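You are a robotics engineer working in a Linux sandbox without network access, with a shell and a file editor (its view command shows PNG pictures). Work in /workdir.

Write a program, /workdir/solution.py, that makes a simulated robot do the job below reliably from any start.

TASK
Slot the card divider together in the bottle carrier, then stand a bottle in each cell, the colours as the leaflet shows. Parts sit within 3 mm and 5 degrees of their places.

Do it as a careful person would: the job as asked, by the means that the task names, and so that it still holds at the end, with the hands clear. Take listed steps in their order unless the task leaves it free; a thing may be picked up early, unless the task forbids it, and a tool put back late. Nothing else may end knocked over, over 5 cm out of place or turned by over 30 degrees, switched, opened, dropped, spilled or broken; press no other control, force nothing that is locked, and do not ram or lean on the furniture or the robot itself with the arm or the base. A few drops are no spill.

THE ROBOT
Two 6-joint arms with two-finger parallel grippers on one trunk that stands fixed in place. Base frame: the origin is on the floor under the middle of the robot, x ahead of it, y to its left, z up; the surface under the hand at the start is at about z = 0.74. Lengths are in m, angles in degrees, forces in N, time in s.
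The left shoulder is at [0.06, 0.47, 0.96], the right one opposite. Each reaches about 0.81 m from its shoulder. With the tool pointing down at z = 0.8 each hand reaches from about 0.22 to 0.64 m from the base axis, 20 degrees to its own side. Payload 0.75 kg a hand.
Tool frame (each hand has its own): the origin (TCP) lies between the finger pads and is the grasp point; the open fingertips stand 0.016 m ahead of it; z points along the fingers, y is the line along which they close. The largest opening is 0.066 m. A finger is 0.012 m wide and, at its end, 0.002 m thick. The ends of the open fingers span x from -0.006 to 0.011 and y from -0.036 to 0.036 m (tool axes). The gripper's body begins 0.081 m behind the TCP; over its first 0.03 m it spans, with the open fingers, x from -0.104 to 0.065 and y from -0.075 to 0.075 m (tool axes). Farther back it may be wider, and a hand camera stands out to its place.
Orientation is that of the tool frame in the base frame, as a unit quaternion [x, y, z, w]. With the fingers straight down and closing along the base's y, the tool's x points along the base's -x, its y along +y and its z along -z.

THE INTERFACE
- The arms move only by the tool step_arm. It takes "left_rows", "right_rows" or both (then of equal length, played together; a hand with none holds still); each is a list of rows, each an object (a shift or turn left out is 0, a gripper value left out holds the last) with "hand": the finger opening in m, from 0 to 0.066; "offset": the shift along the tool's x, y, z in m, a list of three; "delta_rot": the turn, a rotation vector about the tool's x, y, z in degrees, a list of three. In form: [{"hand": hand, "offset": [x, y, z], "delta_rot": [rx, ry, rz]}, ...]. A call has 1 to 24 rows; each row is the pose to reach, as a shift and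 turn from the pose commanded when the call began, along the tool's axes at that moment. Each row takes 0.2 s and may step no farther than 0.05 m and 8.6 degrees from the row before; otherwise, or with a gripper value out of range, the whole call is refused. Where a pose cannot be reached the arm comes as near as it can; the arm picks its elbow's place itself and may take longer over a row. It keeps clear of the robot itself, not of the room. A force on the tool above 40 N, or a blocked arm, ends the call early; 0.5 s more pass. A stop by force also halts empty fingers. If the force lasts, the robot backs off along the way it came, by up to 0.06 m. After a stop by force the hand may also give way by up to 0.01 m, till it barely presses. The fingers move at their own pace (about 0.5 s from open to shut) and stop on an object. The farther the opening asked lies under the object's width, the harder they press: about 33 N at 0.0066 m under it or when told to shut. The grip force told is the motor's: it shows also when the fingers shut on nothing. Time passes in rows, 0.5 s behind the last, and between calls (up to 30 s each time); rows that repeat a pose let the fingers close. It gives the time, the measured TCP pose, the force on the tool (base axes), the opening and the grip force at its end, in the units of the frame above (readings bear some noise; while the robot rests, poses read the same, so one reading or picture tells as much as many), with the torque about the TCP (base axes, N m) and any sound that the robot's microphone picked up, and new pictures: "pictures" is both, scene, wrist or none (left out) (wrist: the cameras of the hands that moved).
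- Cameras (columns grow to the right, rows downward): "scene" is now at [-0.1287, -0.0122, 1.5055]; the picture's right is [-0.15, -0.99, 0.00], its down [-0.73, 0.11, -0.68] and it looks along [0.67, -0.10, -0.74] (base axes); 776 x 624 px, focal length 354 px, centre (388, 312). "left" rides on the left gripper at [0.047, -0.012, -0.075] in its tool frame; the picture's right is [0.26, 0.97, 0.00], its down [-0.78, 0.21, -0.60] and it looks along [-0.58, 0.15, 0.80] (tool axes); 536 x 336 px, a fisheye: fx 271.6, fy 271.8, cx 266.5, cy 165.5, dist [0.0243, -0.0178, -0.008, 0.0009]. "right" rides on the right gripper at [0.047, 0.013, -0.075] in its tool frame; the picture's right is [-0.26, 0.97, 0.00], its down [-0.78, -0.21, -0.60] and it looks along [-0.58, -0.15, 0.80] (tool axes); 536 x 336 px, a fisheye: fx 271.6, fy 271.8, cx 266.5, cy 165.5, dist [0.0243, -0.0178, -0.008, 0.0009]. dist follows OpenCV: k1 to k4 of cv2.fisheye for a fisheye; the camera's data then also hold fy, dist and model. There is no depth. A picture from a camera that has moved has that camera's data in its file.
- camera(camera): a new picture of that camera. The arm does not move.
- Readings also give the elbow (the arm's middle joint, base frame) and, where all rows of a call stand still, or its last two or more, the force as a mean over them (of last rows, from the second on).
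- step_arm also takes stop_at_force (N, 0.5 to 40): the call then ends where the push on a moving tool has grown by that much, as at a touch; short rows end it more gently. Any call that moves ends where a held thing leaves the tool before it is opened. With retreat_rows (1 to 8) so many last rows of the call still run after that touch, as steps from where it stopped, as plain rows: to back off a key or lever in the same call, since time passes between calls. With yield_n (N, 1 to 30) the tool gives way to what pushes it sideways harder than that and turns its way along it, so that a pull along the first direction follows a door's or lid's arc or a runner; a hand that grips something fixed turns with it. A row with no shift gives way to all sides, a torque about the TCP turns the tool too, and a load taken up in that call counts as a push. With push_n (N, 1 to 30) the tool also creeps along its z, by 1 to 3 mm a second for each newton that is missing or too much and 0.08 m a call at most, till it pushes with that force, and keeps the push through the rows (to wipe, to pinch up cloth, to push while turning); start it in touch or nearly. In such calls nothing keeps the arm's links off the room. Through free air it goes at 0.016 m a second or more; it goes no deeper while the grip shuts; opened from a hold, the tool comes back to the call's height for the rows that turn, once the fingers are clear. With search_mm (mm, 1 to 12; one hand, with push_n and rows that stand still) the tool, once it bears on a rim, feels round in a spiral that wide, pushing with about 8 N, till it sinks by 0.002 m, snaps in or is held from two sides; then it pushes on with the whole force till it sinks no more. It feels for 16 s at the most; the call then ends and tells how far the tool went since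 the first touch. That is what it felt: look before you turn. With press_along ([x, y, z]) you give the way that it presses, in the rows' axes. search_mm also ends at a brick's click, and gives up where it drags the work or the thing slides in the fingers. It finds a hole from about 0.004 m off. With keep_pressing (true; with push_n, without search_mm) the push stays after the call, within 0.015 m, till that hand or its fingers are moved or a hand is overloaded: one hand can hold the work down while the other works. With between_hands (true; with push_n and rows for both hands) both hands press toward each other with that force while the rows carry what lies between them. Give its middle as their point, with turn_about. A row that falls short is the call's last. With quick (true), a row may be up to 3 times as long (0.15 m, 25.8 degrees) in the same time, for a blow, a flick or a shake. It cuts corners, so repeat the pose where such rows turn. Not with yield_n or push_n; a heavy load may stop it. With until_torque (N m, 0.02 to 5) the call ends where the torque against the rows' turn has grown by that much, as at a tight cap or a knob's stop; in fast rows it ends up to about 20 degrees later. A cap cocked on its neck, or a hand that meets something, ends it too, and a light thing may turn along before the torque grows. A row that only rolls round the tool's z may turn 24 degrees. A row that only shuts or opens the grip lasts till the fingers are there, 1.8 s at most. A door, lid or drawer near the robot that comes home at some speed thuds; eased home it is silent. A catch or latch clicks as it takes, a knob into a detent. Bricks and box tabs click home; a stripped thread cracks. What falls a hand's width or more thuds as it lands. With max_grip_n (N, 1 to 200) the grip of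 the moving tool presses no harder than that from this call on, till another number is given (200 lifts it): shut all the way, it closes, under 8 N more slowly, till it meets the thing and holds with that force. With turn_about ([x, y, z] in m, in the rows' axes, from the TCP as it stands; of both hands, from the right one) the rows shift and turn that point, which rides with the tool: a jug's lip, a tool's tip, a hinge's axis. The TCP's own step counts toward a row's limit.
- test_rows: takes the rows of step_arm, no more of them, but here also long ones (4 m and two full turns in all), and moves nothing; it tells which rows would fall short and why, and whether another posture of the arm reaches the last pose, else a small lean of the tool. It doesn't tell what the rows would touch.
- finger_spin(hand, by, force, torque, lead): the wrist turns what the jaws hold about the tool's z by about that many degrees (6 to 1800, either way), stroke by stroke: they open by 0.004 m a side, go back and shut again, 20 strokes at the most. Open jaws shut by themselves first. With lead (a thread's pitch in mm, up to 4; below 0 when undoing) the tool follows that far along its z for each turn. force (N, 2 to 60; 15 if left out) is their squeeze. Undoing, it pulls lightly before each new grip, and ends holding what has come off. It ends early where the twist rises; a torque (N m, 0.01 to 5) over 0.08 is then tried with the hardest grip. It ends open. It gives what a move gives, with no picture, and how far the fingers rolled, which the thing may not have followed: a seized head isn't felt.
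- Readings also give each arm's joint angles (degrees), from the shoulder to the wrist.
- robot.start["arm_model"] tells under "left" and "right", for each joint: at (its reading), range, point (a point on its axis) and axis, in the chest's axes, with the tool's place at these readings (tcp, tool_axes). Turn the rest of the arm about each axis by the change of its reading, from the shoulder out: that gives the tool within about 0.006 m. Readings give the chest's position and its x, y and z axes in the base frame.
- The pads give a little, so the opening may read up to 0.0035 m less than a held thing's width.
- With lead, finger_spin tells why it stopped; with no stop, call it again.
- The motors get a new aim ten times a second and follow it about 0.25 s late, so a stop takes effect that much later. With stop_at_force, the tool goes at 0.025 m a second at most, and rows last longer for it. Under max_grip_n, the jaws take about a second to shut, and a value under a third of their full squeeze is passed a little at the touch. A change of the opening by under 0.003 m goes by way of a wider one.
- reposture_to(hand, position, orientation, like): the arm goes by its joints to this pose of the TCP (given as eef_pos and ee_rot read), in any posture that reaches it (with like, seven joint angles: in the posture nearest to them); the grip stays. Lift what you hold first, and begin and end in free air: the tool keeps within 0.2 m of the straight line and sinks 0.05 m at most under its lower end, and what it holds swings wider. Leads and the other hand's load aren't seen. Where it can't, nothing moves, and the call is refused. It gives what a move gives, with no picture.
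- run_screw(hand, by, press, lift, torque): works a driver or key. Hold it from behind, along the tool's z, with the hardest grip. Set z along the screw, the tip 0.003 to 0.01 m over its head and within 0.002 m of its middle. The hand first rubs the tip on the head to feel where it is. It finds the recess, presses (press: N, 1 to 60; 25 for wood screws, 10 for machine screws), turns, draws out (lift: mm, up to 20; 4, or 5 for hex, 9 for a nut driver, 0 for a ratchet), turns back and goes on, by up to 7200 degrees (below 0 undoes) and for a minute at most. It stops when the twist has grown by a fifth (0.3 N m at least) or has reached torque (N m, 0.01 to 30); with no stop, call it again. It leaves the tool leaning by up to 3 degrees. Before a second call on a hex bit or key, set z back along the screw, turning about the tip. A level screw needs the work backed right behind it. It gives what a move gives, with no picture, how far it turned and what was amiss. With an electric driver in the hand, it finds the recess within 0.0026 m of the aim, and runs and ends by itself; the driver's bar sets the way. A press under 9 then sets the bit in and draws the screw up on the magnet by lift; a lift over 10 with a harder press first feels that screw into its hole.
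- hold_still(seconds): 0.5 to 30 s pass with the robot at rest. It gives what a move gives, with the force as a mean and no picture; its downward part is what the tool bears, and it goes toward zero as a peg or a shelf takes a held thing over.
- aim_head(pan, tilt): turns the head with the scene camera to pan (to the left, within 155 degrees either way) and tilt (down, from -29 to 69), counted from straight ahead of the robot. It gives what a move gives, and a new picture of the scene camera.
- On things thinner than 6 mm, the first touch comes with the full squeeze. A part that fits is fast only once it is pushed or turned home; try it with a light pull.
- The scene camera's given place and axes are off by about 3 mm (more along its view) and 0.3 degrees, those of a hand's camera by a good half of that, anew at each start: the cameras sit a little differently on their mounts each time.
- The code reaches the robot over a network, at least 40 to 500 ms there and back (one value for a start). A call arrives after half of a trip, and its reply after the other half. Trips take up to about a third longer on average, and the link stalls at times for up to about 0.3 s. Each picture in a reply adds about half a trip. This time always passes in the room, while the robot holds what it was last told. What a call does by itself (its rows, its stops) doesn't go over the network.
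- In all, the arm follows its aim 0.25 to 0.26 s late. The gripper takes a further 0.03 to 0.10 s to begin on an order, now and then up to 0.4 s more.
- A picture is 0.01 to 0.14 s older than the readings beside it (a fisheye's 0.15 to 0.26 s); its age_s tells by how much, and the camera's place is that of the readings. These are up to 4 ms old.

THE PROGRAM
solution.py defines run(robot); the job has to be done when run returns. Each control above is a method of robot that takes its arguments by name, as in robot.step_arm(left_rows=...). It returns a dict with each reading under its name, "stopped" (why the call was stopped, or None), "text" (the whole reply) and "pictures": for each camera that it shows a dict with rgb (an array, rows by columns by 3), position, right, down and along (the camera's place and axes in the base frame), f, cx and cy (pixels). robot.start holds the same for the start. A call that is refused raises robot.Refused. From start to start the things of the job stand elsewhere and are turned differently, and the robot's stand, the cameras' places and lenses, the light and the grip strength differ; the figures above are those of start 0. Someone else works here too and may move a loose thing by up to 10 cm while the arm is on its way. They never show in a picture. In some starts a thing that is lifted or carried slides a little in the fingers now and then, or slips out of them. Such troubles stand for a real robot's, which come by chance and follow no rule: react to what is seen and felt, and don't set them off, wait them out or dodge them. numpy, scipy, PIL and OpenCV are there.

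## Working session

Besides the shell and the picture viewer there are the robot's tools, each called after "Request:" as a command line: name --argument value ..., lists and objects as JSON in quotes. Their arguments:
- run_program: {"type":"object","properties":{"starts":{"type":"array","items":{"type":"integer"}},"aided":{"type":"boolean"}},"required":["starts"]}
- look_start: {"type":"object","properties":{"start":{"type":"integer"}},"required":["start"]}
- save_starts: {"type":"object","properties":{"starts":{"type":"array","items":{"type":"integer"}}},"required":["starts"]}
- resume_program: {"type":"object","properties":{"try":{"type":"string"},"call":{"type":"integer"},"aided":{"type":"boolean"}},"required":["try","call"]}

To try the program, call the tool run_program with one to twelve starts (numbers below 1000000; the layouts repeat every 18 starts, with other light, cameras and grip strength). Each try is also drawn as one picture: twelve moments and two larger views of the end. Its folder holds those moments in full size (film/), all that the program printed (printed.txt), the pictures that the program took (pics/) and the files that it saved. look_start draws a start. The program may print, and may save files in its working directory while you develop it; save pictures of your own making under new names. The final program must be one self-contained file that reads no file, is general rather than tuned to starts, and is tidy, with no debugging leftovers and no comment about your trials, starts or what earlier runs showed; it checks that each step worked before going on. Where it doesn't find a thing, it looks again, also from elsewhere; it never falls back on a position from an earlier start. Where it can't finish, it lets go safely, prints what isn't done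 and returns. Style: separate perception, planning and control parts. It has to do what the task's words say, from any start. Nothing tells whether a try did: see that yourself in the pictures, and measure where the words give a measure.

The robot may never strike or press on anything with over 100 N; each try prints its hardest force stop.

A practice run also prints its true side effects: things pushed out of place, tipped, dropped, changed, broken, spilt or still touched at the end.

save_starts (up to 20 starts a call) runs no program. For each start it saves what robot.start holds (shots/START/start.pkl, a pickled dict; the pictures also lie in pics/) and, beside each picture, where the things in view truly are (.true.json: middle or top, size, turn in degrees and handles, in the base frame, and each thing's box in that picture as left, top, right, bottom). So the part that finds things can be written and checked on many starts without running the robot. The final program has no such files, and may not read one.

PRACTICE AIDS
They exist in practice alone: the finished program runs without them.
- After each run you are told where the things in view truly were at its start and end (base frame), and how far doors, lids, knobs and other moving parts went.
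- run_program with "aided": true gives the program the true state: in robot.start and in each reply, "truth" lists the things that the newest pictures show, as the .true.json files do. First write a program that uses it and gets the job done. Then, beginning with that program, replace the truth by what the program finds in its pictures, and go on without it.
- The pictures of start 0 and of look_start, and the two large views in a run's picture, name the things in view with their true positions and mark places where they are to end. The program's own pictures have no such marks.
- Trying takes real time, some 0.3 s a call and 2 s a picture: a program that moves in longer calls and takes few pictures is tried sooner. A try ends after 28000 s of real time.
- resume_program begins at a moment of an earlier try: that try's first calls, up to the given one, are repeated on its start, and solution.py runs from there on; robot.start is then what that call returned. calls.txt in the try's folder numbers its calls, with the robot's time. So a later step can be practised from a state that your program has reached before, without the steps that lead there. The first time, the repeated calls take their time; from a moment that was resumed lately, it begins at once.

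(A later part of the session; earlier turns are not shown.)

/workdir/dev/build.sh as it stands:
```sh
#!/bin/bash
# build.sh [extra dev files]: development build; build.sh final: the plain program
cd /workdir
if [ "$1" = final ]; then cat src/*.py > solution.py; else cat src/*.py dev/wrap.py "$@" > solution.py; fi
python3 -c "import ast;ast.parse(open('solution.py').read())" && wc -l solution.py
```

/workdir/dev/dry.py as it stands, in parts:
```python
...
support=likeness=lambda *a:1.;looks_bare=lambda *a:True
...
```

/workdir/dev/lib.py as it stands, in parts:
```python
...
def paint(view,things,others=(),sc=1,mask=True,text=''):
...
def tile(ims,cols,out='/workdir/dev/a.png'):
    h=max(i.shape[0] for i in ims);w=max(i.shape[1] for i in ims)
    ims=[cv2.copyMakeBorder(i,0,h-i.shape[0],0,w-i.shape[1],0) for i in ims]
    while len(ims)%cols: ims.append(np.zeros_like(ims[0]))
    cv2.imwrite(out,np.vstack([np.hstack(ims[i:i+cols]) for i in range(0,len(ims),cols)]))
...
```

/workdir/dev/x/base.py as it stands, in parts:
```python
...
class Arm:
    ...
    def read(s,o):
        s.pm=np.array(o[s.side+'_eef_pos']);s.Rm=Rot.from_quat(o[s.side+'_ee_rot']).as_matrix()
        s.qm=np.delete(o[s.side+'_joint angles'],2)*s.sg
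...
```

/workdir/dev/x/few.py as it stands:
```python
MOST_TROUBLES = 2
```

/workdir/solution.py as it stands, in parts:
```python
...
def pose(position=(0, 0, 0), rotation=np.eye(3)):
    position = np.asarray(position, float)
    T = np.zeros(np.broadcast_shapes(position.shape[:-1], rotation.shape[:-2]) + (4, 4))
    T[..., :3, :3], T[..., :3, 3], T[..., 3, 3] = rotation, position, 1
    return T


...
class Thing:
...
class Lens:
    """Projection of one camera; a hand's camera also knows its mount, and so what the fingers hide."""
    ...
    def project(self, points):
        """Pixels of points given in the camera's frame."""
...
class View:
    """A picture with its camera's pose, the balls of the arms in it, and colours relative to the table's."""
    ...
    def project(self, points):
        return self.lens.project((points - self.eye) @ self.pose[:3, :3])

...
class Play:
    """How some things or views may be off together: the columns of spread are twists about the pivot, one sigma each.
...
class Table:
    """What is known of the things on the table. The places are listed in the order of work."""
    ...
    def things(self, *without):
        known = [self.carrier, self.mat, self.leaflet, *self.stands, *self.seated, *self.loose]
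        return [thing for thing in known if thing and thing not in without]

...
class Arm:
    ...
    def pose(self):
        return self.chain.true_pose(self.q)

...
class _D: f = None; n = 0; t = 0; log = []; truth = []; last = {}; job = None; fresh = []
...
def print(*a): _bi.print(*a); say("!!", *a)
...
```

Request:
run_program --starts '[0,2,6,13]' --aided true

```text
start 0: the program ran to its end; ended at 217 s after 114 calls; force stops 0; side effects: none; picture: runs/009_start0/film.png
truly, at the start (base frame, m): long divider strip middle [0.59, 0.28, 0.781], turned -90.0 degrees; short divider strip middle [0.45, 0.2, 0.781], turned 0.0 degrees; short divider strip middle [0.45, 0.27, 0.781], turned 0.0 degrees; short divider strip middle [0.45, 0.34, 0.781], turned 0.0 degrees; miniature bottle middle [0.623, -0.017, 0.809], turned 0.0 degrees; miniature bottle middle [0.443, -0.308, 0.809], turned -84.0 degrees; miniature bottle middle [0.475, -0.397, 0.809], turned -82.0 degrees; miniature bottle middle [0.536, -0.238, 0.809], turned -70.0 degrees; miniature bottle middle [0.635, -0.168, 0.809], turned 117.0 degrees; miniature bottle middle [0.262, -0.214, 0.809], turned 23.0 degrees; miniature bottle middle [0.356, -0.423, 0.809], turned -129.0 degrees; miniature bottle middle [0.292, -0.337, 0.809], turned 124.0 degrees; bottle carrier middle [0.465, 0.0, 0.769], turned -90.0 degrees
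truly, at the end (base frame, m): long divider strip middle [0.59, 0.28, 0.781], turned -90.0 degrees; short divider strip middle [0.45, 0.2, 0.781], turned 0.0 degrees; short divider strip middle [0.45, 0.27, 0.781], turned 0.0 degrees; short divider strip middle [0.45, 0.34, 0.781], turned 0.0 degrees; miniature bottle middle [0.623, -0.017, 0.809], turned 0.0 degrees; miniature bottle middle [0.443, -0.308, 0.809], turned -84.0 degrees; miniature bottle middle [0.475, -0.397, 0.809], turned -82.0 degrees; miniature bottle middle [0.536, -0.238, 0.809], turned -70.0 degrees; miniature bottle middle [0.635, -0.168, 0.809], turned 117.0 degrees; miniature bottle middle [0.262, -0.214, 0.809], turned 23.0 degrees; miniature bottle middle [0.356, -0.423, 0.809], turned -129.0 degrees; miniature bottle middle [0.292, -0.337, 0.809], turned 124.0 degrees; leaflet middle [0.795, -0.004, 0.873], turned -89.0 degrees; bottle carrier middle [0.465, 0.0, 0.769], turned -90.0 degrees
Trouble: the leaflet's colours are not plain to see.
Trouble: the leaflet's colours are not plain to see.
Trouble: the leaflet's colours are not plain to see.
Not done: the long grooves lacks its long strip.
Not done: the middle slot lacks its short strip.
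Not done: the right slot lacks its short strip.
Not done: the left slot lacks its short strip.
Not done: the front cell 2 lacks its bottle.
Not done: the front cell 3 lacks its bottle.
Not done: the front cell 1 lacks its bottle.
Not done: the front cell 4 lacks its bottle.
Not done: the back cell 2 lacks its bottle.
Not done: the back cell 3 lacks its bottle.
Not done: the back cell 1 lacks its bottle.
Not done: the back cell 4 lacks its bottle.

start 2: the program ran to its end; ended at 604 s after 353 calls; force stops 0; side effects: mini clear is still touched; mini clear does not stay where it was left; picture: runs/009_start2/film.png
truly, at the start (base frame, m): long divider strip middle [0.64, 0.23, 0.781], turned -90.0 degrees; short divider strip middle [0.5, 0.15, 0.781], turned 0.0 degrees; short divider strip middle [0.5, 0.22, 0.781], turned 0.0 degrees; short divider strip middle [0.5, 0.29, 0.781], turned 0.0 degrees; miniature bottle middle [0.307, -0.08, 0.809], turned -123.0 degrees; miniature bottle middle [0.31, -0.488, 0.809], turned 117.0 degrees; miniature bottle middle [0.445, -0.258, 0.809], turned 84.0 degrees; miniature bottle middle [0.255, -0.311, 0.809], turned 91.0 degrees; miniature bottle middle [0.383, -0.018, 0.809], turned 80.0 degrees; miniature bottle middle [0.566, -0.45, 0.809], turned 98.0 degrees; miniature bottle middle [0.521, -0.55, 0.809], turned 82.0 degrees; miniature bottle middle [0.655, 0.011, 0.809], turned 137.0 degrees; bottle carrier middle [0.515, -0.05, 0.769], turned -90.0 degrees
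truly, at the end (base frame, m): long divider strip middle [0.518, -0.051, 0.787], turned -90.0 degrees; short divider strip middle [0.517, -0.051, 0.787], turned 180.0 degrees; short divider strip middle [0.517, -0.101, 0.787], turned 180.0 degrees; short divider strip middle [0.517, 0.0, 0.787], turned 0.0 degrees; miniature bottle middle [0.493, 0.026, 0.916], turned -103.0 degrees; miniature bottle middle [0.31, -0.488, 0.809], turned 117.0 degrees; miniature bottle middle [0.492, -0.026, 0.815], turned 134.0 degrees; miniature bottle middle [0.255, -0.311, 0.809], turned 91.0 degrees; miniature bottle middle [0.444, -0.366, 0.809], turned 16.0 degrees; miniature bottle middle [0.494, -0.075, 0.815], turned 87.0 degrees; miniature bottle middle [0.521, -0.55, 0.809], turned 82.0 degrees; miniature bottle middle [0.655, 0.011, 0.809], turned 137.0 degrees; bottle carrier middle [0.517, -0.051, 0.769], turned -90.0 degrees; leaflet middle [0.832, -0.08, 0.873], turned -90.0 degrees
Trouble: the short strip is blocked on its way into the right slot.
Trouble: not seen where expected: carrier or clear bottle.
Trouble: not seen where expected: carrier or clear bottle.
Not done: the front cell 1 lacks its clear bottle.
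Not done: the front cell 4 lacks its blue bottle.
Not done: the back cell 2 lacks its amber bottle.
Not done: the back cell 3 lacks its green bottle.
Not done: the back cell 1 lacks its blue bottle.
Not done: the back cell 4 lacks its clear bottle.

start 6: the program ran to its end; ended at 210 s after 92 calls; force stops 3, the hardest at 60 N; side effects: long strip is still touched; picture: runs/009_start6/film.png
truly, at the start (base frame, m): long divider strip middle [0.69, 0.28, 0.781], turned -90.0 degrees; short divider strip middle [0.55, 0.2, 0.781], turned 0.0 degrees; short divider strip middle [0.55, 0.27, 0.781], turned 0.0 degrees; short divider strip middle [0.55, 0.34, 0.781], turned 0.0 degrees; miniature bottle middle [0.556, -0.206, 0.809], turned -174.0 degrees; miniature bottle middle [0.616, -0.328, 0.809], turned -87.0 degrees; miniature bottle middle [0.671, -0.222, 0.809], turned -26.0 degrees; miniature bottle middle [0.436, -0.442, 0.809], turned 102.0 degrees; miniature bottle middle [0.511, -0.284, 0.809], turned 70.0 degrees; miniature bottle middle [0.615, -0.418, 0.809], turned 66.0 degrees; miniature bottle middle [0.4, -0.188, 0.809], turned 161.0 degrees; miniature bottle middle [0.485, 0.152, 0.809], turned -35.0 degrees; bottle carrier middle [0.565, 0.0, 0.769], turned -90.0 degrees
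truly, at the end (base frame, m): long divider strip middle [0.687, 0.28, 0.783], turned -90.0 degrees; short divider strip middle [0.55, 0.2, 0.781], turned 0.0 degrees; short divider strip middle [0.55, 0.27, 0.781], turned 0.0 degrees; short divider strip middle [0.55, 0.34, 0.781], turned 0.0 degrees; miniature bottle middle [0.297, 0.087, 0.809], turned -115.0 degrees; miniature bottle middle [0.616, -0.328, 0.809], turned -87.0 degrees; miniature bottle middle [0.671, -0.222, 0.809], turned -26.0 degrees; miniature bottle middle [0.511, -0.284, 0.809], turned 70.0 degrees; miniature bottle middle [0.615, -0.418, 0.809], turned 66.0 degrees; miniature bottle middle [0.4, -0.188, 0.809], turned 161.0 degrees; miniature bottle middle [0.485, 0.152, 0.809], turned -35.0 degrees; leaflet middle [0.835, 0.077, 0.873], turned -88.0 degrees; notebook middle [0.88, 0.55, 0.746], turned -98.0 degrees; bottle carrier middle [0.565, 0.0, 0.769], turned -90.0 degrees
Trouble: the left arm stopped: stopped in row 6 (left hand): the force on the tool passed its limit at 47 N (the readings are from after the stop); the commanded pose is now the measured one.
Trouble: the left arm stopped: stopped in row 5 (left hand): the force on the tool passed its limit at 59 N (the readings are from after the stop); the commanded pose is now the measured one.
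Trouble: the left arm stopped: stopped in row 6 (left hand): the force on the tool passed its limit at 60 N (the readings are from after the stop); the commanded pose is now the measured one.
Not done: the long grooves lacks its long strip.
Not done: the middle slot lacks its short strip.
Not done: the right slot lacks its short strip.
Not done: the left slot lacks its short strip.
Not done: the front cell 2 lacks its green bottle.
Not done: the front cell 3 lacks its amber bottle.
Not done: the front cell 1 lacks its clear bottle.
Not done: the front cell 4 lacks its blue bottle.
Not done: the back cell 2 lacks its amber bottle.
Not done: the back cell 3 lacks its green bottle.
Not done: the back cell 1 lacks its blue bottle.
Not done: the back cell 4 lacks its clear bottle.

start 13: the program ran to its end; ended at 993 s after 565 calls; force stops 0; side effects: none; picture: runs/009_start13/film.png
truly, at the start (base frame, m): long divider strip middle [0.64, 0.38, 0.781], turned -90.0 degrees; short divider strip middle [0.5, 0.3, 0.781], turned 0.0 degrees; short divider strip middle [0.5, 0.37, 0.781], turned 0.0 degrees; short divider strip middle [0.5, 0.44, 0.781], turned 0.0 degrees; miniature bottle middle [0.415, 0.101, 0.809], turned 143.0 degrees; miniature bottle middle [0.753, -0.214, 0.809], turned 56.0 degrees; miniature bottle middle [0.467, -0.29, 0.809], turned 3.0 degrees; miniature bottle middle [0.613, -0.043, 0.809], turned 114.0 degrees; miniature bottle middle [0.534, -0.143, 0.809], turned 64.0 degrees; miniature bottle middle [0.464, -0.377, 0.809], turned 108.0 degrees; miniature bottle middle [0.7, -0.385, 0.809], turned 142.0 degrees; miniature bottle middle [0.292, -0.185, 0.809], turned 18.0 degrees; bottle carrier middle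 [0.515, 0.1, 0.769], turned -90.0 degrees; buffer ring middle [0.465, -1.046, 0.744], turned -90.0 degrees
truly, at the end (base frame, m): long divider strip middle [0.518, 0.1, 0.787], turned -90.0 degrees; short divider strip middle [0.518, 0.099, 0.787], turned 0.0 degrees; short divider strip middle [0.518, 0.05, 0.787], turned 0.0 degrees; short divider strip middle [0.519, 0.149, 0.787], turned -180.0 degrees; miniature bottle middle [0.492, 0.172, 0.815], turned 144.0 degrees; miniature bottle middle [0.542, 0.026, 0.815], turned 96.0 degrees; miniature bottle middle [0.542, 0.075, 0.815], turned 62.0 degrees; miniature bottle middle [0.494, 0.125, 0.815], turned 114.0 degrees; miniature bottle middle [0.545, 0.124, 0.815], turned 116.0 degrees; miniature bottle middle [0.493, 0.076, 0.815], turned 98.0 degrees; miniature bottle middle [0.494, 0.025, 0.815], turned -179.0 degrees; miniature bottle middle [0.542, 0.173, 0.815], turned 17.0 degrees; bottle carrier middle [0.518, 0.099, 0.769], turned -90.0 degrees; leaflet middle [0.8, 0.198, 0.873], turned -84.0 degrees
Trouble: no part found for: back cell 1.
Trouble: not seen where expected: carrier or clear bottle.
```

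```bash
cd /workdir; grep -v "Not done" dev/dryA.out dev/dryB.out | cut -c1-150; grep -v " mv " runs/009_start13/trace.txt | cut -c1-250 | head -100
```

```text
dev/dryA.out:1 sim 618 pics 117 calls 330 cpu 30
dev/dryA.out:2 sim 745 pics 124 calls 378 cpu 41
dev/dryA.out:3 sim 617 pics 117 calls 331 cpu 48
dev/dryA.out:4 sim 649 pics 120 calls 349 cpu 47
dev/dryA.out:5 sim 730 pics 128 calls 384 cpu 78
dev/dryA.out:6 sim 784 pics 134 calls 409 cpu 93
dev/dryA.out:7 sim 720 pics 121 calls 361 cpu 38
dev/dryA.out:8 sim 698 pics 124 calls 369 cpu 42
dev/dryB.out:9 sim 699 pics 123 calls 364 cpu 44
dev/dryB.out:10 sim 667 pics 119 calls 346 cpu 40
dev/dryB.out:11 sim 658 pics 122 calls 357 cpu 60
dev/dryB.out:12 sim 656 pics 121 calls 352 cpu 35
dev/dryB.out:13 sim 734 pics 126 calls 387 cpu 57
dev/dryB.out:14 sim 657 pics 120 calls 351 cpu 68
dev/dryB.out:15 sim 778 pics 134 calls 410 cpu 83
dev/dryB.out:16 sim 640 pics 117 calls 339 cpu 31
dev/dryB.out:17 sim 642 pics 120 calls 349 cpu 28
[9 21s]   look True carrier [0.9] true[0.515, 0.1]-90 off[-3.6 -6.1  0.5] | mat [0.75]  moved [ -0.  -11.    5.1   1.2   1.4   0.2]
[12 28s]   look True carrier [0.97] true[0.515, 0.1]-90 off[-3.6 -6.1  0.5] | mat [0.67]  moved [-7.4  2.  -1.6  0.6 -0.1  1. ]
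[15 32s]   look True carrier [0.98] true[0.515, 0.1]-90 off[-3.6 -6.1  0.5] | mat [0.98]  moved [-0.8  0.3 -1.  -0.2 -0.  -0.1]
[18 38s]   look True carrier [0.91] true[0.515, 0.1]-90 off[-3.6 -6.1  0.5] | mat [0.79]  moved [ 0.4 -0.2  1.2  0.2 -0.  -0. ]
[21 41s]   look True carrier [0.88] true[0.515, 0.1]-90 off[-3.6 -6.1  0.5] | mat [0.8]  moved [ 0.2 -0.1  0.5  0.  -0.   0. ]
[24 45s]   look True carrier [0.96] true[0.515, 0.1]-90 off[-3.4 -6.4  0.5] | mat [0.97]  moved [ 1.  -0.1  0.5  0.  -0.2 -0.1] [ 0.1 -0.3  0.   0.   0.  -0.1]
[28 56s]   look True carrier [0.9] true[0.515, 0.1]-90 off[-2.7 -6.9  0.5] | mat [0.66]  moved [0.2 0.9 1.  0.2 0.1 0. ] [ 0.7 -0.5  0.   0.   0.   0. ]
[31 61s]   look True carrier [0.77]  | mat [0.69]  moved [0.1 1.1 0.6 0.2 0.1 0. ] [-0.4 -0.6  0.   0.   0.   0. ]
[34 66s]   look True carrier [0.81]  | mat [0.76]  moved [ 0.4 -0.1  2.   0.1 -0.1 -0. ] [ 0.1 -0.1  0.   0.   0.  -0.1]
[38 74s]   look True carrier [0.99] true[0.515, 0.1]-90 off[-3.  -7.7  0.5] | mat [0.97]  moved [ 0.3 -8.6  8.7 -2.1 -0.2  1.3]
[42 84s]   look True carrier [0.78] true[0.515, 0.1]-90 off[-3.  -7.7  0.5] | mat [0.94]  moved [-1.7  2.9 -2.3  1.2  1.1  1. ]
[45 90s]   look True carrier [0.89] true[0.515, 0.1]-90 off[-3.  -7.7  0.5] | mat [0.83]  moved [ 0.4 -1.1  0.3  0.1  0.  -0.1]
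[48 96s]   look True carrier [0.89] true[0.515, 0.1]-90 off[-3.  -7.7  0.5] | mat [0.85]  moved [ 0.3  1.   0.8 -0.  -0.2  0.2]
[51 101s]   look True carrier [0.85] true[0.515, 0.1]-90 off[-3.  -7.7  0.5] | mat [0.97]  moved [-0.1  0.8  0.2  0.1 -0.2  0. ]
[54 105s]   look True carrier [0.87] true[0.515, 0.1]-90 off[-2.4 -6.4  0.5] | mat [0.9]  moved [ 0.1  0.6 -0.4  0.1  0.   0.1] [ 0.6  1.3  0.   0.   0.  -0. ]
[57 110s]   look True carrier [0.96] true[0.515, 0.1]-90 off[-2.8 -6.6  0.5] | mat [0.97]  moved [ 0.1  1.  -0.1  0.  -0.  -0. ] [-0.4 -0.2  0.   0.   0.   0.1]
[61 119s]   look True carrier [0.99] true[0.515, 0.1]-90 off[-3.2 -6.7  0.5] | mat [0.98]  moved [ 0.1  0.7 -0.5  0.1  0.   0. ] [-0.4 -0.1  0.   0.   0.   0. ]
[61 119s] LEAFLET ['clear', 'green', 'amber', 'blue', 'blue', 'amber', 'green', 'clear']
[61 119s] PARTS 16.0s 17
[61 119s]     long strip [638.  373.8] 0.81 err[ 1.2  0.5 -0.5] lean 0.0/0
[61 119s]     short strip [497.  292.8] 0.89 err[ 0.2 -0.5 -0.5] lean 0.0/0
[61 119s]     short strip [496.5 363.8] 0.88 err[-0.3  0.5 -0.5] lean 0.0/0
[61 119s]     short strip [496.5 434.2] 0.78 err[-0.3  0.9 -0.5] lean 0.0/0
[61 119s]     blue bottle [ 290.1 -192. ] 0.76 err[ 1.3 -0.3 -0.5] lean 0.0/0
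[61 119s]     amber bottle [ 531.1 -149.5] 0.75 err[ 0.3  0.2 -0.5] lean 0.0/0
[61 119s]     amber bottle [ 462.4 -383.8] 0.66 err[ 1.6 -0.1 -0.5] lean 0.0/0
[61 119s]     green bottle [609.4 -48.7] 0.79 err[-0.4  1.  -0.5] lean 0.0/0
[61 119s]     green bottle [ 464.2 -297.1] 0.75 err[ 0.4 -0.4 -0.5] lean 0.0/0
[61 119s]     clear bottle [411.3  93.3] 0.96 err[-0.5 -1.  -0.5] lean 0.0/0
[61 119s]     clear bottle [ 749.8 -218.7] 0.87 err[ 0.   2.  -0.5] lean 0.0/0
[61 119s] !! Trouble: no part found for: back cell 1.
[69 154s]   look True carrier [0.82]  | mat [0.93]  moved [ 0.4  0.5  0.4  0.  -0.1  0. ] [-0.2  0.1 -0.   0.   0.  -0. ]
[72 160s]   look True carrier [0.89] true[0.515, 0.1]-90 off[-2.7 -6.7  0.5] | mat [0.7]  moved [ 0.2  0.1  0.3  0.  -0.  -0.1] [ 0.7 -0.1  0.   0.   0.   0. ]
[75 165s]   look True carrier [0.8]  | mat [0.59]  moved [-0.2  0.6  0.4  0.1  0.1 -0. ] [ 0.2 -0.4  0.   0.   0.   0.1]
[78 170s]   look True carrier [0.79]  | mat [0.88]  moved [ 0.3 -0.3  1.3  0.2  0.1  0. ] [-0.3 -0.3  0.   0.   0.  -0. ]
[82 177s]   look True carrier [0.84]  | mat [0.86]  moved [ 0.2  0.2 -0.   0.   0.   0. ] [-0.1  1.1 -0.   0.   0.  -0. ]
[85 181s]   look True carrier [0.93] true[0.515, 0.1]-90 off[-2.8 -6.4  0.5] | mat [0.94]  moved [-0.2  0.6 -0.2  0.   0.  -0. ] [ 0.  -0.3  0.   0.   0.  -0. ]
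[88 186s]   look True carrier [0.99] true[0.515, 0.1]-90 off[-3.2 -6.7  0.5] | mat [0.97]  moved [ 0.2  0.4 -0.3  0.1 -0.  -0. ] [-0.4 -0.2  0.   0.   0.  -0. ]
[88 186s] LEAFLET ['clear', 'green', 'amber', 'blue', 'blue', 'amber', 'green', 'clear']
[88 186s] PARTS 7.8s 7
[88 186s]     long strip [637.7 374.1] 0.93 err[ 0.8  0.8 -0.5] lean 0.0/0
[88 186s]     short strip [497.2 293.1] 0.87 err[ 0.4 -0.2 -0.5] lean 0.0/0
[88 186s]     short strip [496.5 433.8] 0.87 err[-0.3  0.5 -0.5] lean 0.0/0
[88 186s]     short strip [496.9 363.4] 0.87 err[ 0.   0.  -0.5] lean 0.0/0
[88 186s]     blue bottle [ 290.2 -192.3] 0.7 err[ 1.4 -0.7 -0.5] lean 0.0/0
[88 186s]     blue bottle [ 697.4 -391.6] 0.68 err[ 0.6  0.1 -0.5] lean 0.0/0
[88 186s]     amber bottle [ 531.8 -150.1] 0.83 err[ 1.  -0.5 -0.5] lean 0.0/0
[88 186s]     amber bottle [ 462.3 -383.7] 0.79 err[ 1.5 -0.  -0.5] lean 0.0/0
[88 186s]     green bottle [610.1 -49.7] 0.77 err[ 0.3 -0.  -0.5] lean 0.0/0
[88 186s]     green bottle [ 464.8 -296.5] 0.74 err[ 1.   0.1 -0.5] lean 0.0/0
[88 186s]     clear bottle [411.5  93.4] 0.94 err[-0.3 -1.  -0.5] lean 0.0/0
[88 186s]     clear bottle [ 750.3 -219.4] 0.83 err[ 0.5  1.3 -0.5] lean 0.0/0
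[88 186s] PLAN 0.1s ('long strip', array([637.7, 374.1, 740. ]), 'long grooves', [('left', 35, 2.0)])
[92 206s]   look True long strip [0.69] err[-0.  -0.2 -0.5] lean 0.0/0 moved [-0.1  0.1 -0.   0.  -0.1  0. ] [-0.9 -1.   0.   0.   0.   0.1]
[95 210s]   look True long strip [0.93] err[-0.3  0.5 -0.5] lean 0.0/0 moved [ 0.1 -0.1 -0.2  0.   0.  -0. ] [-0.3  0.7  0.   0.   0.   0.1]
[98 214s]     grip l 0.0 0.002 e [-0.3 -0.2  0.4  0.1 -0.1 -0.1] F [8.1, 0.3, -0.3]
[99 217s] PLAN 0.0s ('long strip', array([623.7, 371.9, 902.2]), 'long grooves', [('left', 35, 0.7)])
[106 233s]   look True long strip [0.87, 0.71] err[-0.3  0.6  0.2] lean 0.4/0 | carrier [0.87, 0.8] true[0.515, 0.1]-90 off[-2.9 -6.1  0.5] | mat [0.97, 0.95]  moved [ 0.3  0.3 -0.4  0.   0.1 -0. ] [ 0.5 -0.8 -0.6  0.  -0.1  0. ] [ 0.2  0.6 -0.   0. 
[112 238s]   look True long strip [0.84, 0.76] err[-0.1  0.4  0.2] lean 2.6/3 | carrier [0.9, 0.79] true[0.515, 0.1]-90 off[-2.9 -6.2  0.5] | mat [0.94, 0.95]  moved [ 0.3  0.1 -0.1 -0.   0.  -0. ] [ 0.3 -0.5 -0.5  0.  -0.   0. ] [ 0.  -0.1 -0.   0. 
[120 246s]   look True long strip [0.8, 0.83] err[-0.4 -0.4 -0.1] lean 0.5/0 | carrier [0.88, 0.9] true[0.515, 0.099]-90 off[-2.8 -5.7  0.5] | mat [0.83, 0.96]  moved [ 0.   0.  -0.4 -0.   0.  -0.1] [ 0.3 -0.2 -0.4  0.  -0.   0. ] [ 0.1 -0.5  0.   0.
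[121 248s]     grip l 0.016 0.0156 e [ 0.1  0.4 -1.5  0.  -0.  -0. ] F [0.2, -0.5, 0.9]
[123 252s]     grip l 0.066 0.0657 e [ 0.7  0.4  1.8  0.2 -0.   0.1] F [-0.1, 0.3, -1.5]
[126 253s]   look True long strip [0.93, 0.89] err[-0.6 -0.2 -0.2] lean 0.1/0 | carrier [0.95, 0.86] true[0.515, 0.099]-90 off[-2.7 -5.9  0.5] | mat [0.98, 0.96]  moved [ 0.1  0.5 -0.3 -0.  -0.  -0.1] [ 0.3 -0.3 -0.2  0.   0.   0. ] [ 0.1 -0.2 -0.   
[126 253s] PLAN 0.3s ('short strip', array([497.2, 293.1, 740. ]), 'middle slot', [('left', 12, 3.8)])
[130 265s]   look True short strip [0.96] err[-0.3 -1.1 -0.5] lean 0.0/0 moved [-0.1  0.1 -0.1 -0.1 -0.   0. ] [-0.2 -0.1  0.   0.   0.   0.2]
[133 269s]   look True short strip [0.93] err[-0.2 -1.  -0.5] lean 0.0/0 moved [-0.   0.  -0.1 -0.1 -0.   0. ] [0.1 0.1 0.  0.  0.  0. ]
[135 272s]     grip l 0.0 0.0019 e [ 0.2  0.3 -0.4  0.2 -0.1  0.1] F [0.0, 0.5, 3.8]
[136 275s] PLAN 0.0s ('short strip', array([497.7, 290.1, 899. ]), 'middle slot', [('left', 12, 2.3)])
[144 293s]   look True short strip [0.79, 0.46] err[-1.1 -1.1  0.2] lean 0.1/0 | carrier [0.98, 0.96] true[0.515, 0.099]-90 off[-2.8 -6.   0.5] | mat [0.97, 0.96]  moved [ 0.4  0.2 -0.1 -0.1 -0.  -0. ] [-0.1 -0.2 -0.2  0.   0.  -0. ] [-0.1 -0.2 -0.  
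[149 297s]   look True short strip [0.76, 0.58] err[-0.5 -0.5 -0.1] lean 0.4/0 | carrier [0.98, 0.94] true[0.515, 0.099]-90 off[-2.8 -6.1  0.5] | mat [0.97, 0.96]  moved [ 0.3  0.2  0.1 -0.1 -0.  -0. ] [ 0.  -0.4 -0.1  0.   0.  -0. ] [-0.  -0.1  0.  
[156 303s]   look True short strip [0.8, 0.7] err[-0.2 -0.4 -0.6] lean 5.4/6 | carrier [0.98, 0.94] true[0.515, 0.099]-90 off[-2.8 -5.9  0.5] | mat [0.94, 0.97]  moved [ 0.3  0.3 -0.1 -0.   0.  -0. ] [-0.3  0.1  0.1  0.   0.   0. ] [0.1 0.2 0.  0.  0
[163 311s]   look True short strip [0.88, 0.77] err[-0.7 -0.6 -0.3] lean 0.8/0 | carrier [0.88, 0.95] true[0.517, 0.099]-90 off[-2.9 -6.   0.5] | mat [0.58, 0.96]  moved [ 0.4  0.1  0.  -0.  -0.  -0. ] [ 0.  -0.  -0.2 -0.   0.  -0. ] [ 1.8 -0.1  0.  
[164 313s]     grip l 0.016 0.0159 e [-0.7  0.5 -1.2  0.1  0.1 -0. ] F [-0.5, 0.6, 1.0]
[166 317s]     grip l 0.066 0.0659 e [ 0.2 -0.7  3.9 -0.2 -0.   0.1] F [0.3, -0.6, -1.4]
[169 318s]   look True short strip [0.97, 0.72] err[ 0.5 -0.8  0.1] lean 0.1/0 | carrier [0.99, 0.98] true[0.517, 0.099]-90 off[-3.  -6.1  0.5] | mat [0.97, 0.97]  moved [-0.   0.2  0.2 -0.   0.  -0. ] [ 0.  -0.2 -0.1 -0.  -0.   0. ] [-0.1 -0.   0.  
[169 318s] PLAN 0.3s ('short strip', array([496.9, 363.4, 740. ]), 'right slot', [('left', 20, 3.8)])
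[172 324s]   look True short strip [0.95] err[ 0.2 -0.6 -0.5] lean 0.0/0 moved [-0.1  0.  -0.1 -0.1 -0.   0. ] [ 0.4 -0.1  0.   0.   0.   0. ]
[175 328s]   look True short strip [0.85] err[ 0.1 -0.7 -0.5] lean 0.0/0 moved [-0.   0.1 -0.1 -0.1  0.   0. ] [-0.1 -0.1  0.   0.   0.   0. ]
[177 331s]     grip l 0.0 0.0017 e [-0.8 -0.1 -0.9  0.1  0.  -0.1] F [0.0, 0.1, 3.0]
[178 334s] PLAN 0.0s ('short strip', array([496.6, 363.4, 900.1]), 'right slot', [('left', 20, 2.3)])
[186 352s]   look True short strip [0.92, 0.83] err[ 0.3 -1.   0.6] lean 0.2/0 | carrier [0.98, 0.95] true[0.517, 0.099]-90 off[-3.1 -6.1  0.5] | mat [0.97, 0.96]  moved [ 0.2  0.1  0.3 -0.   0.   0. ] [-0.5 -0.1 -0.2  0.   0.  -0. ] [-0.  -0.1  0.  
[192 357s]   look True short strip [0.93, 0.67] err[ 0.  -0.2  0. ] lean 0.3/0 | carrier [0.98, 0.98] true[0.517, 0.099]-90 off[-3.1 -6.2  0.5] | mat [0.97, 0.96]  moved [ 0.3  0.2  0.1 -0.   0.   0. ] [-0.5 -0.1 -0.   0.   0.   0. ] [-0. -0. -0.  0.
[200 364s]   look True short strip [0.88, 0.57] err[-0.6 -0.4  0. ] lean 5.0/5 | carrier [0.98, 0.95] true[0.517, 0.099]-90 off[-3.  -6.2  0.5] | mat [0.97, 0.96]  moved [ 0.4  0.1  0.1  0.  -0.   0. ] [-0.4  0.1 -0.2  0.   0.   0. ] [ 0.1 -0.  -0.  
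[207 372s]   look True short strip [0.82, 0.74] err[-1.5  0.3  0.2] lean 0.5/1 | carrier [0.98, 0.98] true[0.517, 0.099]-90 off[-2.5 -6.4  0.5] | mat [0.91, 0.96]  moved [ 0.3 -0.2  0.2 -0.  -0.  -0. ] [-0.2  0.1 -0.1  0.   0.   0. ] [ 0.5 -0.2  0.  
[208 374s]     grip l 0.016 0.0158 e [-0.5  0.5 -1.3  0.2  0.1  0. ] F [-1.1, 0.7, 1.4]
[210 377s]     grip l 0.066 0.066 e [ 0.2 -1.   4.4 -0.2 -0.1 -0. ] F [2.5, -3.3, -0.1]
[213 379s]   look True short strip [0.83, 0.76] err[-1.2  0.  -0.2] lean 0.0/0 | carrier [0.99, 0.95] true[0.517, 0.099]-90 off[-2.7 -6.3  0.5] | mat [0.94, 0.96]  moved [-0.   0.   0.1  0.   0.   0. ] [-0.3  0.2 -0.1 -0.   0.   0. ] [-0.2  0.   0.  
[213 379s] PLAN 0.3s ('short strip', array([496.5, 433.8, 740. ]), 'left slot', [('left', 20, 3.5)])
[217 389s]   look True short strip [0.94] err[ 0.1 -0.4 -0.5] lean 0.0/0 moved [-0.1 -0.  -0.   0.1 -0.   0. ] [ 0.8 -0.6  0.   0.   0.  -0.3]
[220 393s]   look True short strip [0.97] err[-0.5 -0.1 -0.5] lean 0.0/0 moved [ 0.1 -0.   0.2 -0.1  0.   0. ] [-0.5  0.3  0.   0.   0.  -0.1]
[222 395s]     grip l 0.0 0.0017 e [ 0.2  0.2 -0.4  0.  -0.1  0. ] F [-0.3, -0.7, 3.0]
[223 398s] PLAN 0.0s ('short strip', array([495.7, 434.5, 902.5]), 'left slot', [('left', 20, 2.6)])
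[230 411s]   look True short strip [0.92, 0.71] err[-0.4 -0.2 -0.2] lean 0.4/0 | carrier [0.99, 0.97] true[0.517, 0.099]-90 off[-2.6 -6.2  0.5] | mat [0.97, 0.95]  moved [-0.1  0.3  0.1 -0.1  0.  -0. ] [ 0.3 -0.3 -0.   0.1 -0.1 -0. ] [0.1 0.1 0.  0. 
[236 417s]   look True short strip [0.96, 0.69] err[ 0.2 -0.3 -0.8] lean 6.2/5 | carrier [0.95, 0.95] true[0.517, 0.099]-90 off[-2.6 -6.3  0.5] | mat [0.97, 0.95]  moved [-0.3  0.4 -0.2 -0.   0.1 -0. ] [-0.1 -0.1 -0.2  0.1 -0.  -0. ] [ 0. -0.  0.  0.
[243 425s]   look True short strip [0.9, 0.85] err[-1.1 -1.1  0.2] lean 0.4/1 | carrier [0.75, 0.98] true[0.518, 0.099]-90 off[-2.3 -5.9  0.5] | mat [0.77, 0.95]  moved [-0.7 -0.4  1.7 -0.2 -0.  -0. ] [ 0.3 -0.1 -0.1  0.   0.  -0. ] [ 1.3  0.3  0.   
[244 427s]     grip l 0.016 0.0156 e [-1.  -0.5 -1.1  0.1  0.1 -0.1] F [-0.4, 0.3, 1.4]
[246 430s]     grip l 0.066 0.0659 e [ 0.7 -0.1  3.   0.1  0.   0.2] F [0.1, 0.0, -1.9]
[249 431s]   look True short strip [0.95, 0.92] err[-0.4 -0.2 -0.1] lean 0.3/0 | carrier [0.99, 0.98] true[0.518, 0.099]-90 off[-2.7 -6.   0.5] | mat [0.96, 0.95]  moved [ 0.1  0.3 -0.  -0.   0.  -0. ] [ 0.1 -0.2 -0.2  0.  -0.  -0. ] [-0.4 -0.1  0.  
[249 431s] PLAN 2.2s ('green bottle', array([610.1, -49.7, 740. ]), 'front cell 2', [('right', 42, 1.5), ('left', 35, 0.7)])
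[252 441s]   look True green bottle [0.73] err[ 0.6 -0.  -0.5] lean 0.0/0 moved [-0.   0.   0.2 -0.   0.  -0. ] [0.8 0.7 0.  0.  0.  0. ]
```

View /workdir/runs/009_start13/film.png

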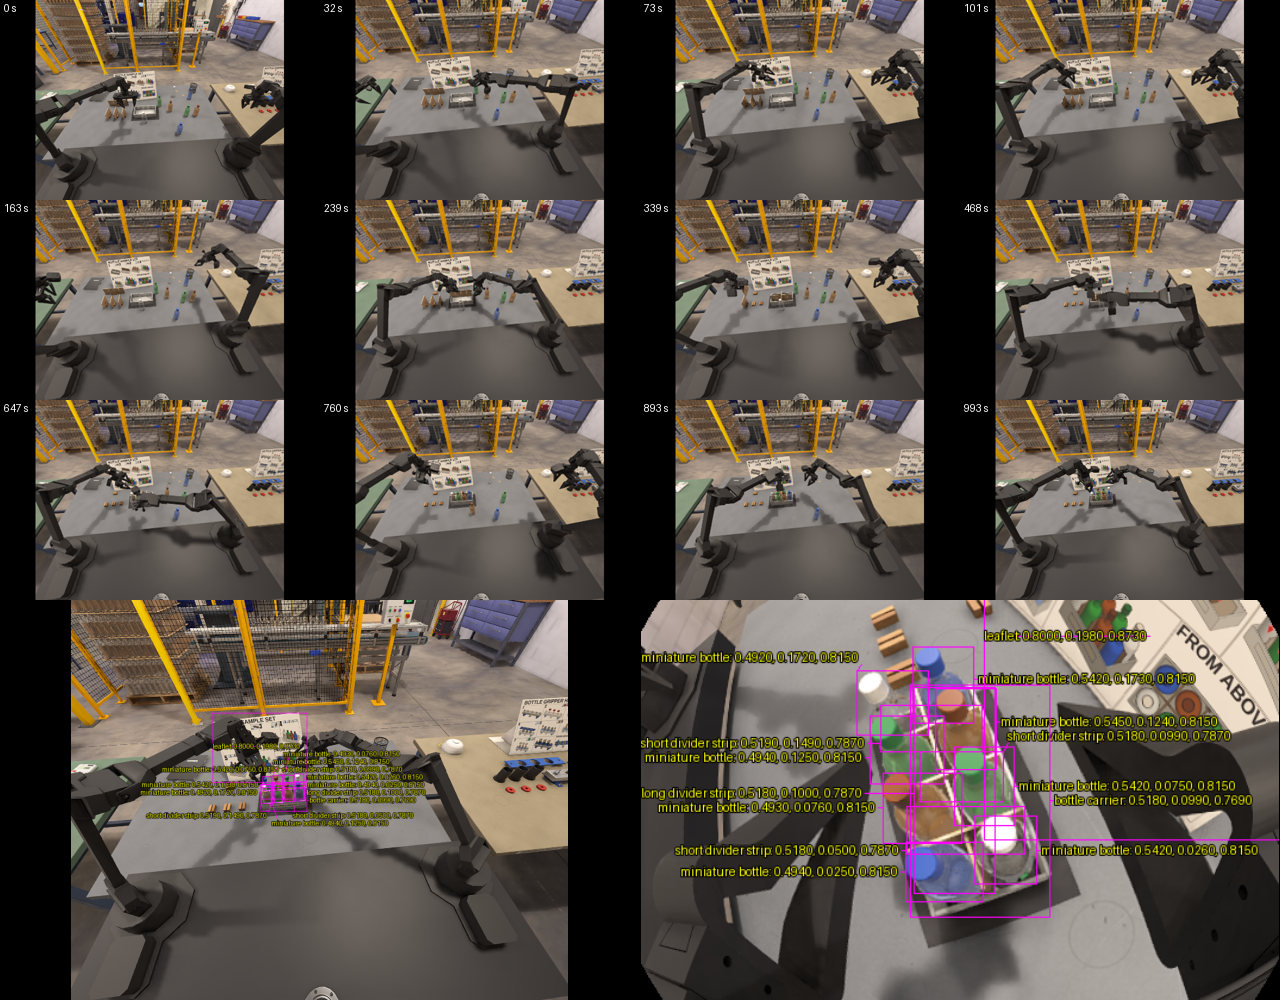

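```bash
cd /workdir && cat > dev/replay.py <<'E'
"""replay.py RUN...: replays a run with its own solution.py and stores every locate()/find_parts() input in RUN/looks.pkl"""
import sys,pickle,cv2,types,numpy as np,os
class Stop(BaseException):pass
class Replay:
    class Refused(Exception):pass
    def __init__(s,run): s.run=run;s.start,s.log=pickle.load(open(run+'/log.pkl','rb'));s.i=0;s.n=0;s.names={}
    def __getattr__(s,name):
        def call(**k):
            if s.i>=len(s.log) or s.log[s.i][0]!=name: print('diverged',s.i,name);raise Stop
            o=s.log[s.i][2];s.i+=1
            if isinstance(o,str):raise s.Refused(o)
            s.n+=1;o=dict(o,pictures={c:dict(p) for c,p in o['pictures'].items()})
            for c,p in o['pictures'].items():
                f=f'{s.run}/pics/{s.n:03d}_{c}.png';p['rgb']=cv2.imread(f)[...,::-1].copy();s.last=f
            return o
        return call
for run in sys.argv[1:]:
    m=types.ModuleType('sol');sys.modules['sol']=m;exec(compile(open(run+'/solution.py').read(),'sol','exec'),m.__dict__);R=Replay(run);out=[]
    vi=m.View.__init__
    def init(s,*a,vi=vi,**k):vi(s,*a,**k);s.file=R.last
    m.View.__init__=init
    def dump(x,ids):
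        if isinstance(x,(list,tuple)):return [dump(y,ids) for y in x]
        if isinstance(x,m.Play):return dict(T='play',members=dump(x.members,ids),spread=x.spread.copy(),pivot=x.pivot.copy())
        if id(x) not in ids:
            ids[id(x)]=dict(T='thing',kind=x.kind,pose=x.pose.copy(),colour=x.colour) if isinstance(x,m.Thing) else dict(T='view',file=x.file,pose=x.pose.copy(),balls=x.balls,opening=x.opening,lens={k:v for k,v in vars(x.lens).items() if k!='masks'})
        return ids[id(x)]
    loc=m.locate
    def locate(*a,loc=loc,**k):
        e=dict(n=R.n,what='look',args=dump(a[:5],{}),truth=list(m._D.fresh),carrier=dump(m._D.job.table.carrier,{}));e['ok']=loc(*a,**k);e['after']=dump(a[:5],{});out.append(e);return e['ok']
    m.locate=locate
    fp=m.Table.find_parts
    def find_parts(t,views,*a,fp=fp):
        out.append(dict(n=R.n,what='parts',args=dump([views,t.things(),m._D.job.scene],{}),truth=[t for e in R.log[max(R.i-90,0):R.i] if isinstance(e[2],dict) for t in e[2].get('truth') or []]));return fp(t,views,*a)
    m.Table.find_parts=find_parts
    so=sys.stdout;sys.stdout=open(os.devnull,'w')
    try:m.run(R,'/tmp/replay.txt',None);sys.stdout=so
    except Stop:sys.stdout=so;print(run,'diverged at',R.n,'of',len(R.log))
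    pickle.dump(out,open(run+'/looks.pkl','wb'));print(run,len(out),[e['n'] for e in out if not e.get('ok',1)])
E
cat >> dev/lib.py <<'E'
def revive(x,ids=None):
    ids={} if ids is None else ids
    if isinstance(x,list):return [revive(y,ids) for y in x]
    if x['T']=='play':return Play(revive(x['members'],ids),x['spread'],x['pivot'])
    if id(x) not in ids:
        if x['T']=='thing':ids[id(x)]=Thing(x['kind'],x['pose'],x['colour'])
        else:
            L=Lens.__new__(Lens);L.__dict__.update(x['lens'],masks={});v=ids[id(x)]=View(cv2.imread(x['file'])[...,::-1],L,x['pose'],x['balls'],x['opening']);v.file=x['file']
    return ids[id(x)]
def looks(run): return pickle.load(open(f'/workdir/runs/{run}/looks.pkl','rb'))
E
cat > dev/sl.py <<'E'
"""sl.py scale cols run:n ...: refit stored looks with the current source and draw them"""
from lib import *
sc=float(sys.argv[1]);ims=[]
for a in sys.argv[3:]:
    run,n=a.split(':');e=[e for e in looks(run) if e['n']==int(n) and e['what']=='look'][0];views,things,plays,others,sought=revive(e['args'])
    ok=locate(views,things,plays,others,sought);print(a,ok,[(t.name,[round(float(support([v],t,others)),2) for v in views]) for t in things])
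    for v in views:
        im=paint(v,things,others,sc);c=(v.project((things[0].top+things[0].pose[:3,3])/2)*sc).astype(int);x=np.clip(c[0]-200,0,im.shape[1]-400);y=np.clip(c[1]-200,0,max(im.shape[0]-400,0))
        im=im[y:y+400,x:x+400].copy();cv2.putText(im,a,(5,15),0,.5,(0,255,255));ims.append(im)
tile(ims,int(sys.argv[2]))
E
(python3 dev/replay.py runs/009_start2 runs/009_start0 & python3 dev/replay.py runs/009_start13 runs/009_start6; wait); grep -h "look False" runs/009*/trace.txt | cut -c1-200; grep -h "look.*clear bottle" runs/009_start13/trace.txt | cut -c1-150; sed -n '/PLAN/,$p' runs/009_start6/trace.txt | cut -c1-200 | head -24
```

```text
runs/009_start13 0 []
runs/009_start6 0 []
runs/009_start2 0 []
runs/009_start0 0 []
[350 615s]   look False clear bottle [0.5, 0.46] err[-0.  -1.3 -0.2] lean 0.2/1 | carrier [0.97, 0.98] true[0.518, 0.099]-90 off[-2.6 -6.2  0.5] | mat [0.97, 0.89]  moved [ 0.  0. -0. -0.  0. -0.] [ 0
[343 591s]   look False clear bottle [0.33, 0.41] err[-0.9 -0.2  0.7] lean 0.4/0 | carrier [0.98, 0.97] true[0.517, -0.051]-90 off[2.8 6.8 0.5] | mat [0.97, 0.98]  moved [ 0. -0. -0.  0. -0. -0.] [ 0.
[353 604s]   look False clear bottle [0.34, 0.35] err[-0.8 -0.4  0.8] lean 0.2/0 | carrier [0.98, 0.87] true[0.517, -0.051]-90 off[2.8 6.8 0.5] | mat [0.97, 0.98]  moved [0. 0. 0. 0. 0. 0.] [ 0.  0.  
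[337 592s]   look True clear bottle [0.85] err[-0.4 -1.4 -0.5] lean 0.0/0 moved [-0. -0.  0.  0. -0.  0.] [0.4 0.1 0.  0.  0.  0. ]
[340 596s]   look True clear bottle [0.64] err[ 0.  -1.3 -0.5] lean 0.0/0 moved [-0.1 -0.   0.3  0.  -0.1  0. ] [0.5 0.1 0.  0.  0.  0. ]
[350 615s]   look False clear bottle [0.5, 0.46] err[-0.  -1.3 -0.2] lean 0.2/1 | carrier [0.97, 0.98] true[0.518, 0.099]-90 off[-2.6 -6.2  0.5] | mat
[360 628s]   look True clear bottle [0.57, 0.45] err[ 1.8  1.2 -1.5] lean 3.9/1 | carrier [0.95, 0.98] true[0.518, 0.099]-90 off[-2.7 -5.6  0.5] | mat
[366 633s]   look True clear bottle [0.47, 0.52] err[2.5 2.  1.4] lean 1.6/5 | carrier [0.97, 0.98] true[0.518, 0.099]-90 off[-2.7 -5.9  0.5] | mat [0
[377 647s]   look True clear bottle [0.53, 0.59] err[ 0.8  0.5 -0.3] lean 0.9/0 | carrier [0.98, 0.97] true[0.518, 0.099]-90 off[-2.7 -6.1  0.5] | mat
[541 954s]   look True clear bottle [0.66] err[ 0.2 -0.2 -0.5] lean 0.0/0 moved [ 0.  0. -0.  0.  0.  0.] [ 0.3 -1.   0.   0.   0.   0. ]
[544 958s]   look True clear bottle [0.66] err[-0.  -1.  -0.5] lean 0.0/0 moved [0.1 0.1 0.6 0.1 0.  0. ] [-0.2 -0.7  0.   0.   0.   0. ]
[553 976s]   look True clear bottle [0.35, 0.64] err[ 0.3 -1.  -2.1] lean 1.4/0 | carrier [0.94, 0.96] true[0.518, 0.099]-90 off[-2.8 -6.3  0.5] | mat
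[565 993s]   look True clear bottle [0.5, 0.69] err[ 0.2 -1.2 -0.8] lean 0.8/0 | carrier [0.77, 0.91] true[0.518, 0.099]-90 off[-2.7 -6.3  0.5] | mat 
[60 123s] PLAN 2.9s ('clear bottle', array([ 564.3, -205. ,  740. ]), None, [('right', 35, 0.7)])
[62 153s]     mv r 48 free [ 564.3 -205.  1030. ] e [ 0.8  0.7 -0.6 -0.  -0.1 -0.1] F [-4.7, -3.8, -1.9] q [  39.   32.   55.  -32.   80. -109.]
[64 155s]   look True clear bottle [0.53] err[ 0.2  0.7 -0.5] lean 0.0/0 moved [-0.1 -0.1  0.   0.  -0.1  0. ] [0.2 0.4 0.  0.  0.  0. ]
[65 158s]     mv r 9 free [ 564.5 -204.6  903. ] e [-0.8  0.3  1.2  0.1 -0.2  0.3] F [1.0, 2.0, 1.4] q [ 39.  36.  73. -37.  63. -96.]
[67 159s]   look True clear bottle [0.52] err[ 0.6  0.9 -0.5] lean 0.0/0 moved [-0.   0.   0.4  0.  -0.   0. ] [0.4 0.2 0.  0.  0.  0. ]
[68 161s]     mv r 4 free [ 564.9 -204.4  868. ] e [-0.7 -0.2  0.8  0.  -0.2 -0. ] F [0.2, 0.3, 1.0] q [ 39.  39.  75. -38.  59. -92.]
[69 162s]     grip r 0.0 0.0185 e [ 0.3  0.3 -0.2  0.  -0.1  0.1] F [-0.9, 0.9, 2.7]
[70 165s]     mv r 11 free [ 564.5 -204.4 1030.6] e [-0.2 -0.1 -5.6 -0.3  0.8  0.2] F [-0.8, -0.1, -3.2] q [  39.   33.   56.  -32.   80. -109.]
[70 165s] PLAN 1.5s ('clear bottle', array([ 563.1, -204.9,  896.4]), None, [('right', 35, 0.5)])
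[72 174s]     mv l 26 free [ 319.7  558.6 1075. ] e [ 0.7 -0.   1.3  0.2  0.1 -0.5] F [1.6, 0.2, 0.9] q [ 20. -20. 108.   0.  88. 112.]
[73 178s]     mv r 17 free [ 299.7   89.8 1030.6] e [-1.5  1.7 -0.4  0.1  0.2 -0.1] F [-1.3, -3.8, -1.3] q [  75.   34.   52.  -25.   70. -131.]
[74 180s]     mv r 9 free [299.7  89.8 898.6] e [1.  0.1 2.  0.2 0.2 0.1] F [0.7, 1.0, 0.7] q [  75.   38.   70.  -31.   50. -119.]
[76 182s]   look True clear bottle [0.55] err[-3.1  1.9 -0.8] lean 1.7/1 moved [-0. -0.  0.  0. -0.  0.] [-1.2  1.7 -0.8 -1.1  1.3 -0. ]
[77 183s]     mv r 3 free [300.8  88.1 875.4] e [ 0.5  0.2  0.7 -0.2  0.  -0.2] F [-0.9, 0.7, 1.0] q [  75.   40.   73.  -36.   46. -113.]
[78 185s]     mv r 3 touch [300.8  88.1 867.4] e [ 0.3  0.5  1.9 -0.  -0.2  0. ] F [-0.3, -0.1, 1.9] q [  75.   40.   74.  -37.   45. -112.]
[79 186s]     grip r 0.036 0.0362 e [-0.6  0.5 -0.7  0.1  0.   0.2] F [0.8, 0.5, 0.3]
[80 188s]     mv r 7 free [300.6  89.1 963.6] e [-0.   0.2 -0.5 -0.1 -0.5 -0.1] F [0.1, -0.3, -1.0] q [  75.   34.   66.  -31.   56. -122.]
[80 188s] PLAN 0.4s ('long strip', array([698.3, 281.5, 740. ]), 'long grooves', [('left', 35, 17.8), ('right', 48, 3.4)])
[82 196s]     mv l 28 free [677.6 308.2 974. ] e [ 1.2  1.2 -0.1 -0.2 -0.3  0.1] F [3.9, -0.2, 1.4] q [ -6.  54.  29. -32.  83. -87.]
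[84 198s]   look True long strip [0.94] err[-1.3 -0.  -0.5] lean 0.0/0 moved [ 0.2 -0.   0.   0.   0.1  0. ] [-1.2 -0.8  0.   0.   0.  -0. ]
[85 200s]     mv l 9 free [697.  305.7 847. ] e [ 0.4  1.6 -0.  -0.1  0.3  0.1] F [3.1, -0.1, 0.4] q [ -6.  64.  32. -34.  72. -79.]
[87 202s]   look True long strip [0.96] err[-1.5 -0.1 -0.5] lean 0.0/0 moved [0. 0. 0. 0. 0. 0.] [-0.2 -0.1  0.   0.   0.  -0.1]
[88 204s]     mv l 3 free [696.8 305.6 812. ] e [ 0.8  0.8  1.4 -0.1  0.   0.3] F [0.9, -0.3, 1.0] q [ -6.  67.  33. -35.  68. -76.]
[89 205s]     grip l 0.0 0.0042 e [-3.1 -0.1 -0.8 -0.1  0.9 -0.3] F [-5.8, 1.8, 8.4][ WARN:0@0.585] global loadsave.cpp:275 findDecoder imread_('runs/009_start13/pics/005_scene.png'): can't open/read file: check file path/integrity
[ WARN:0@0.600] global loadsave.cpp:275 findDecoder imread_('runs/009_start2/pics/005_scene.png'): can't open/read file: check file path/integrity
[ WARN:0@0.690] global loadsave.cpp:275 findDecoder imread_('runs/009_start6/pics/005_scene.png'): can't open/read file: check file path/integrity
[ WARN:0@0.730] global loadsave.cpp:275 findDecoder imread_('runs/009_start0/pics/005_scene.png'): can't open/read file: check file path/integrity
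```

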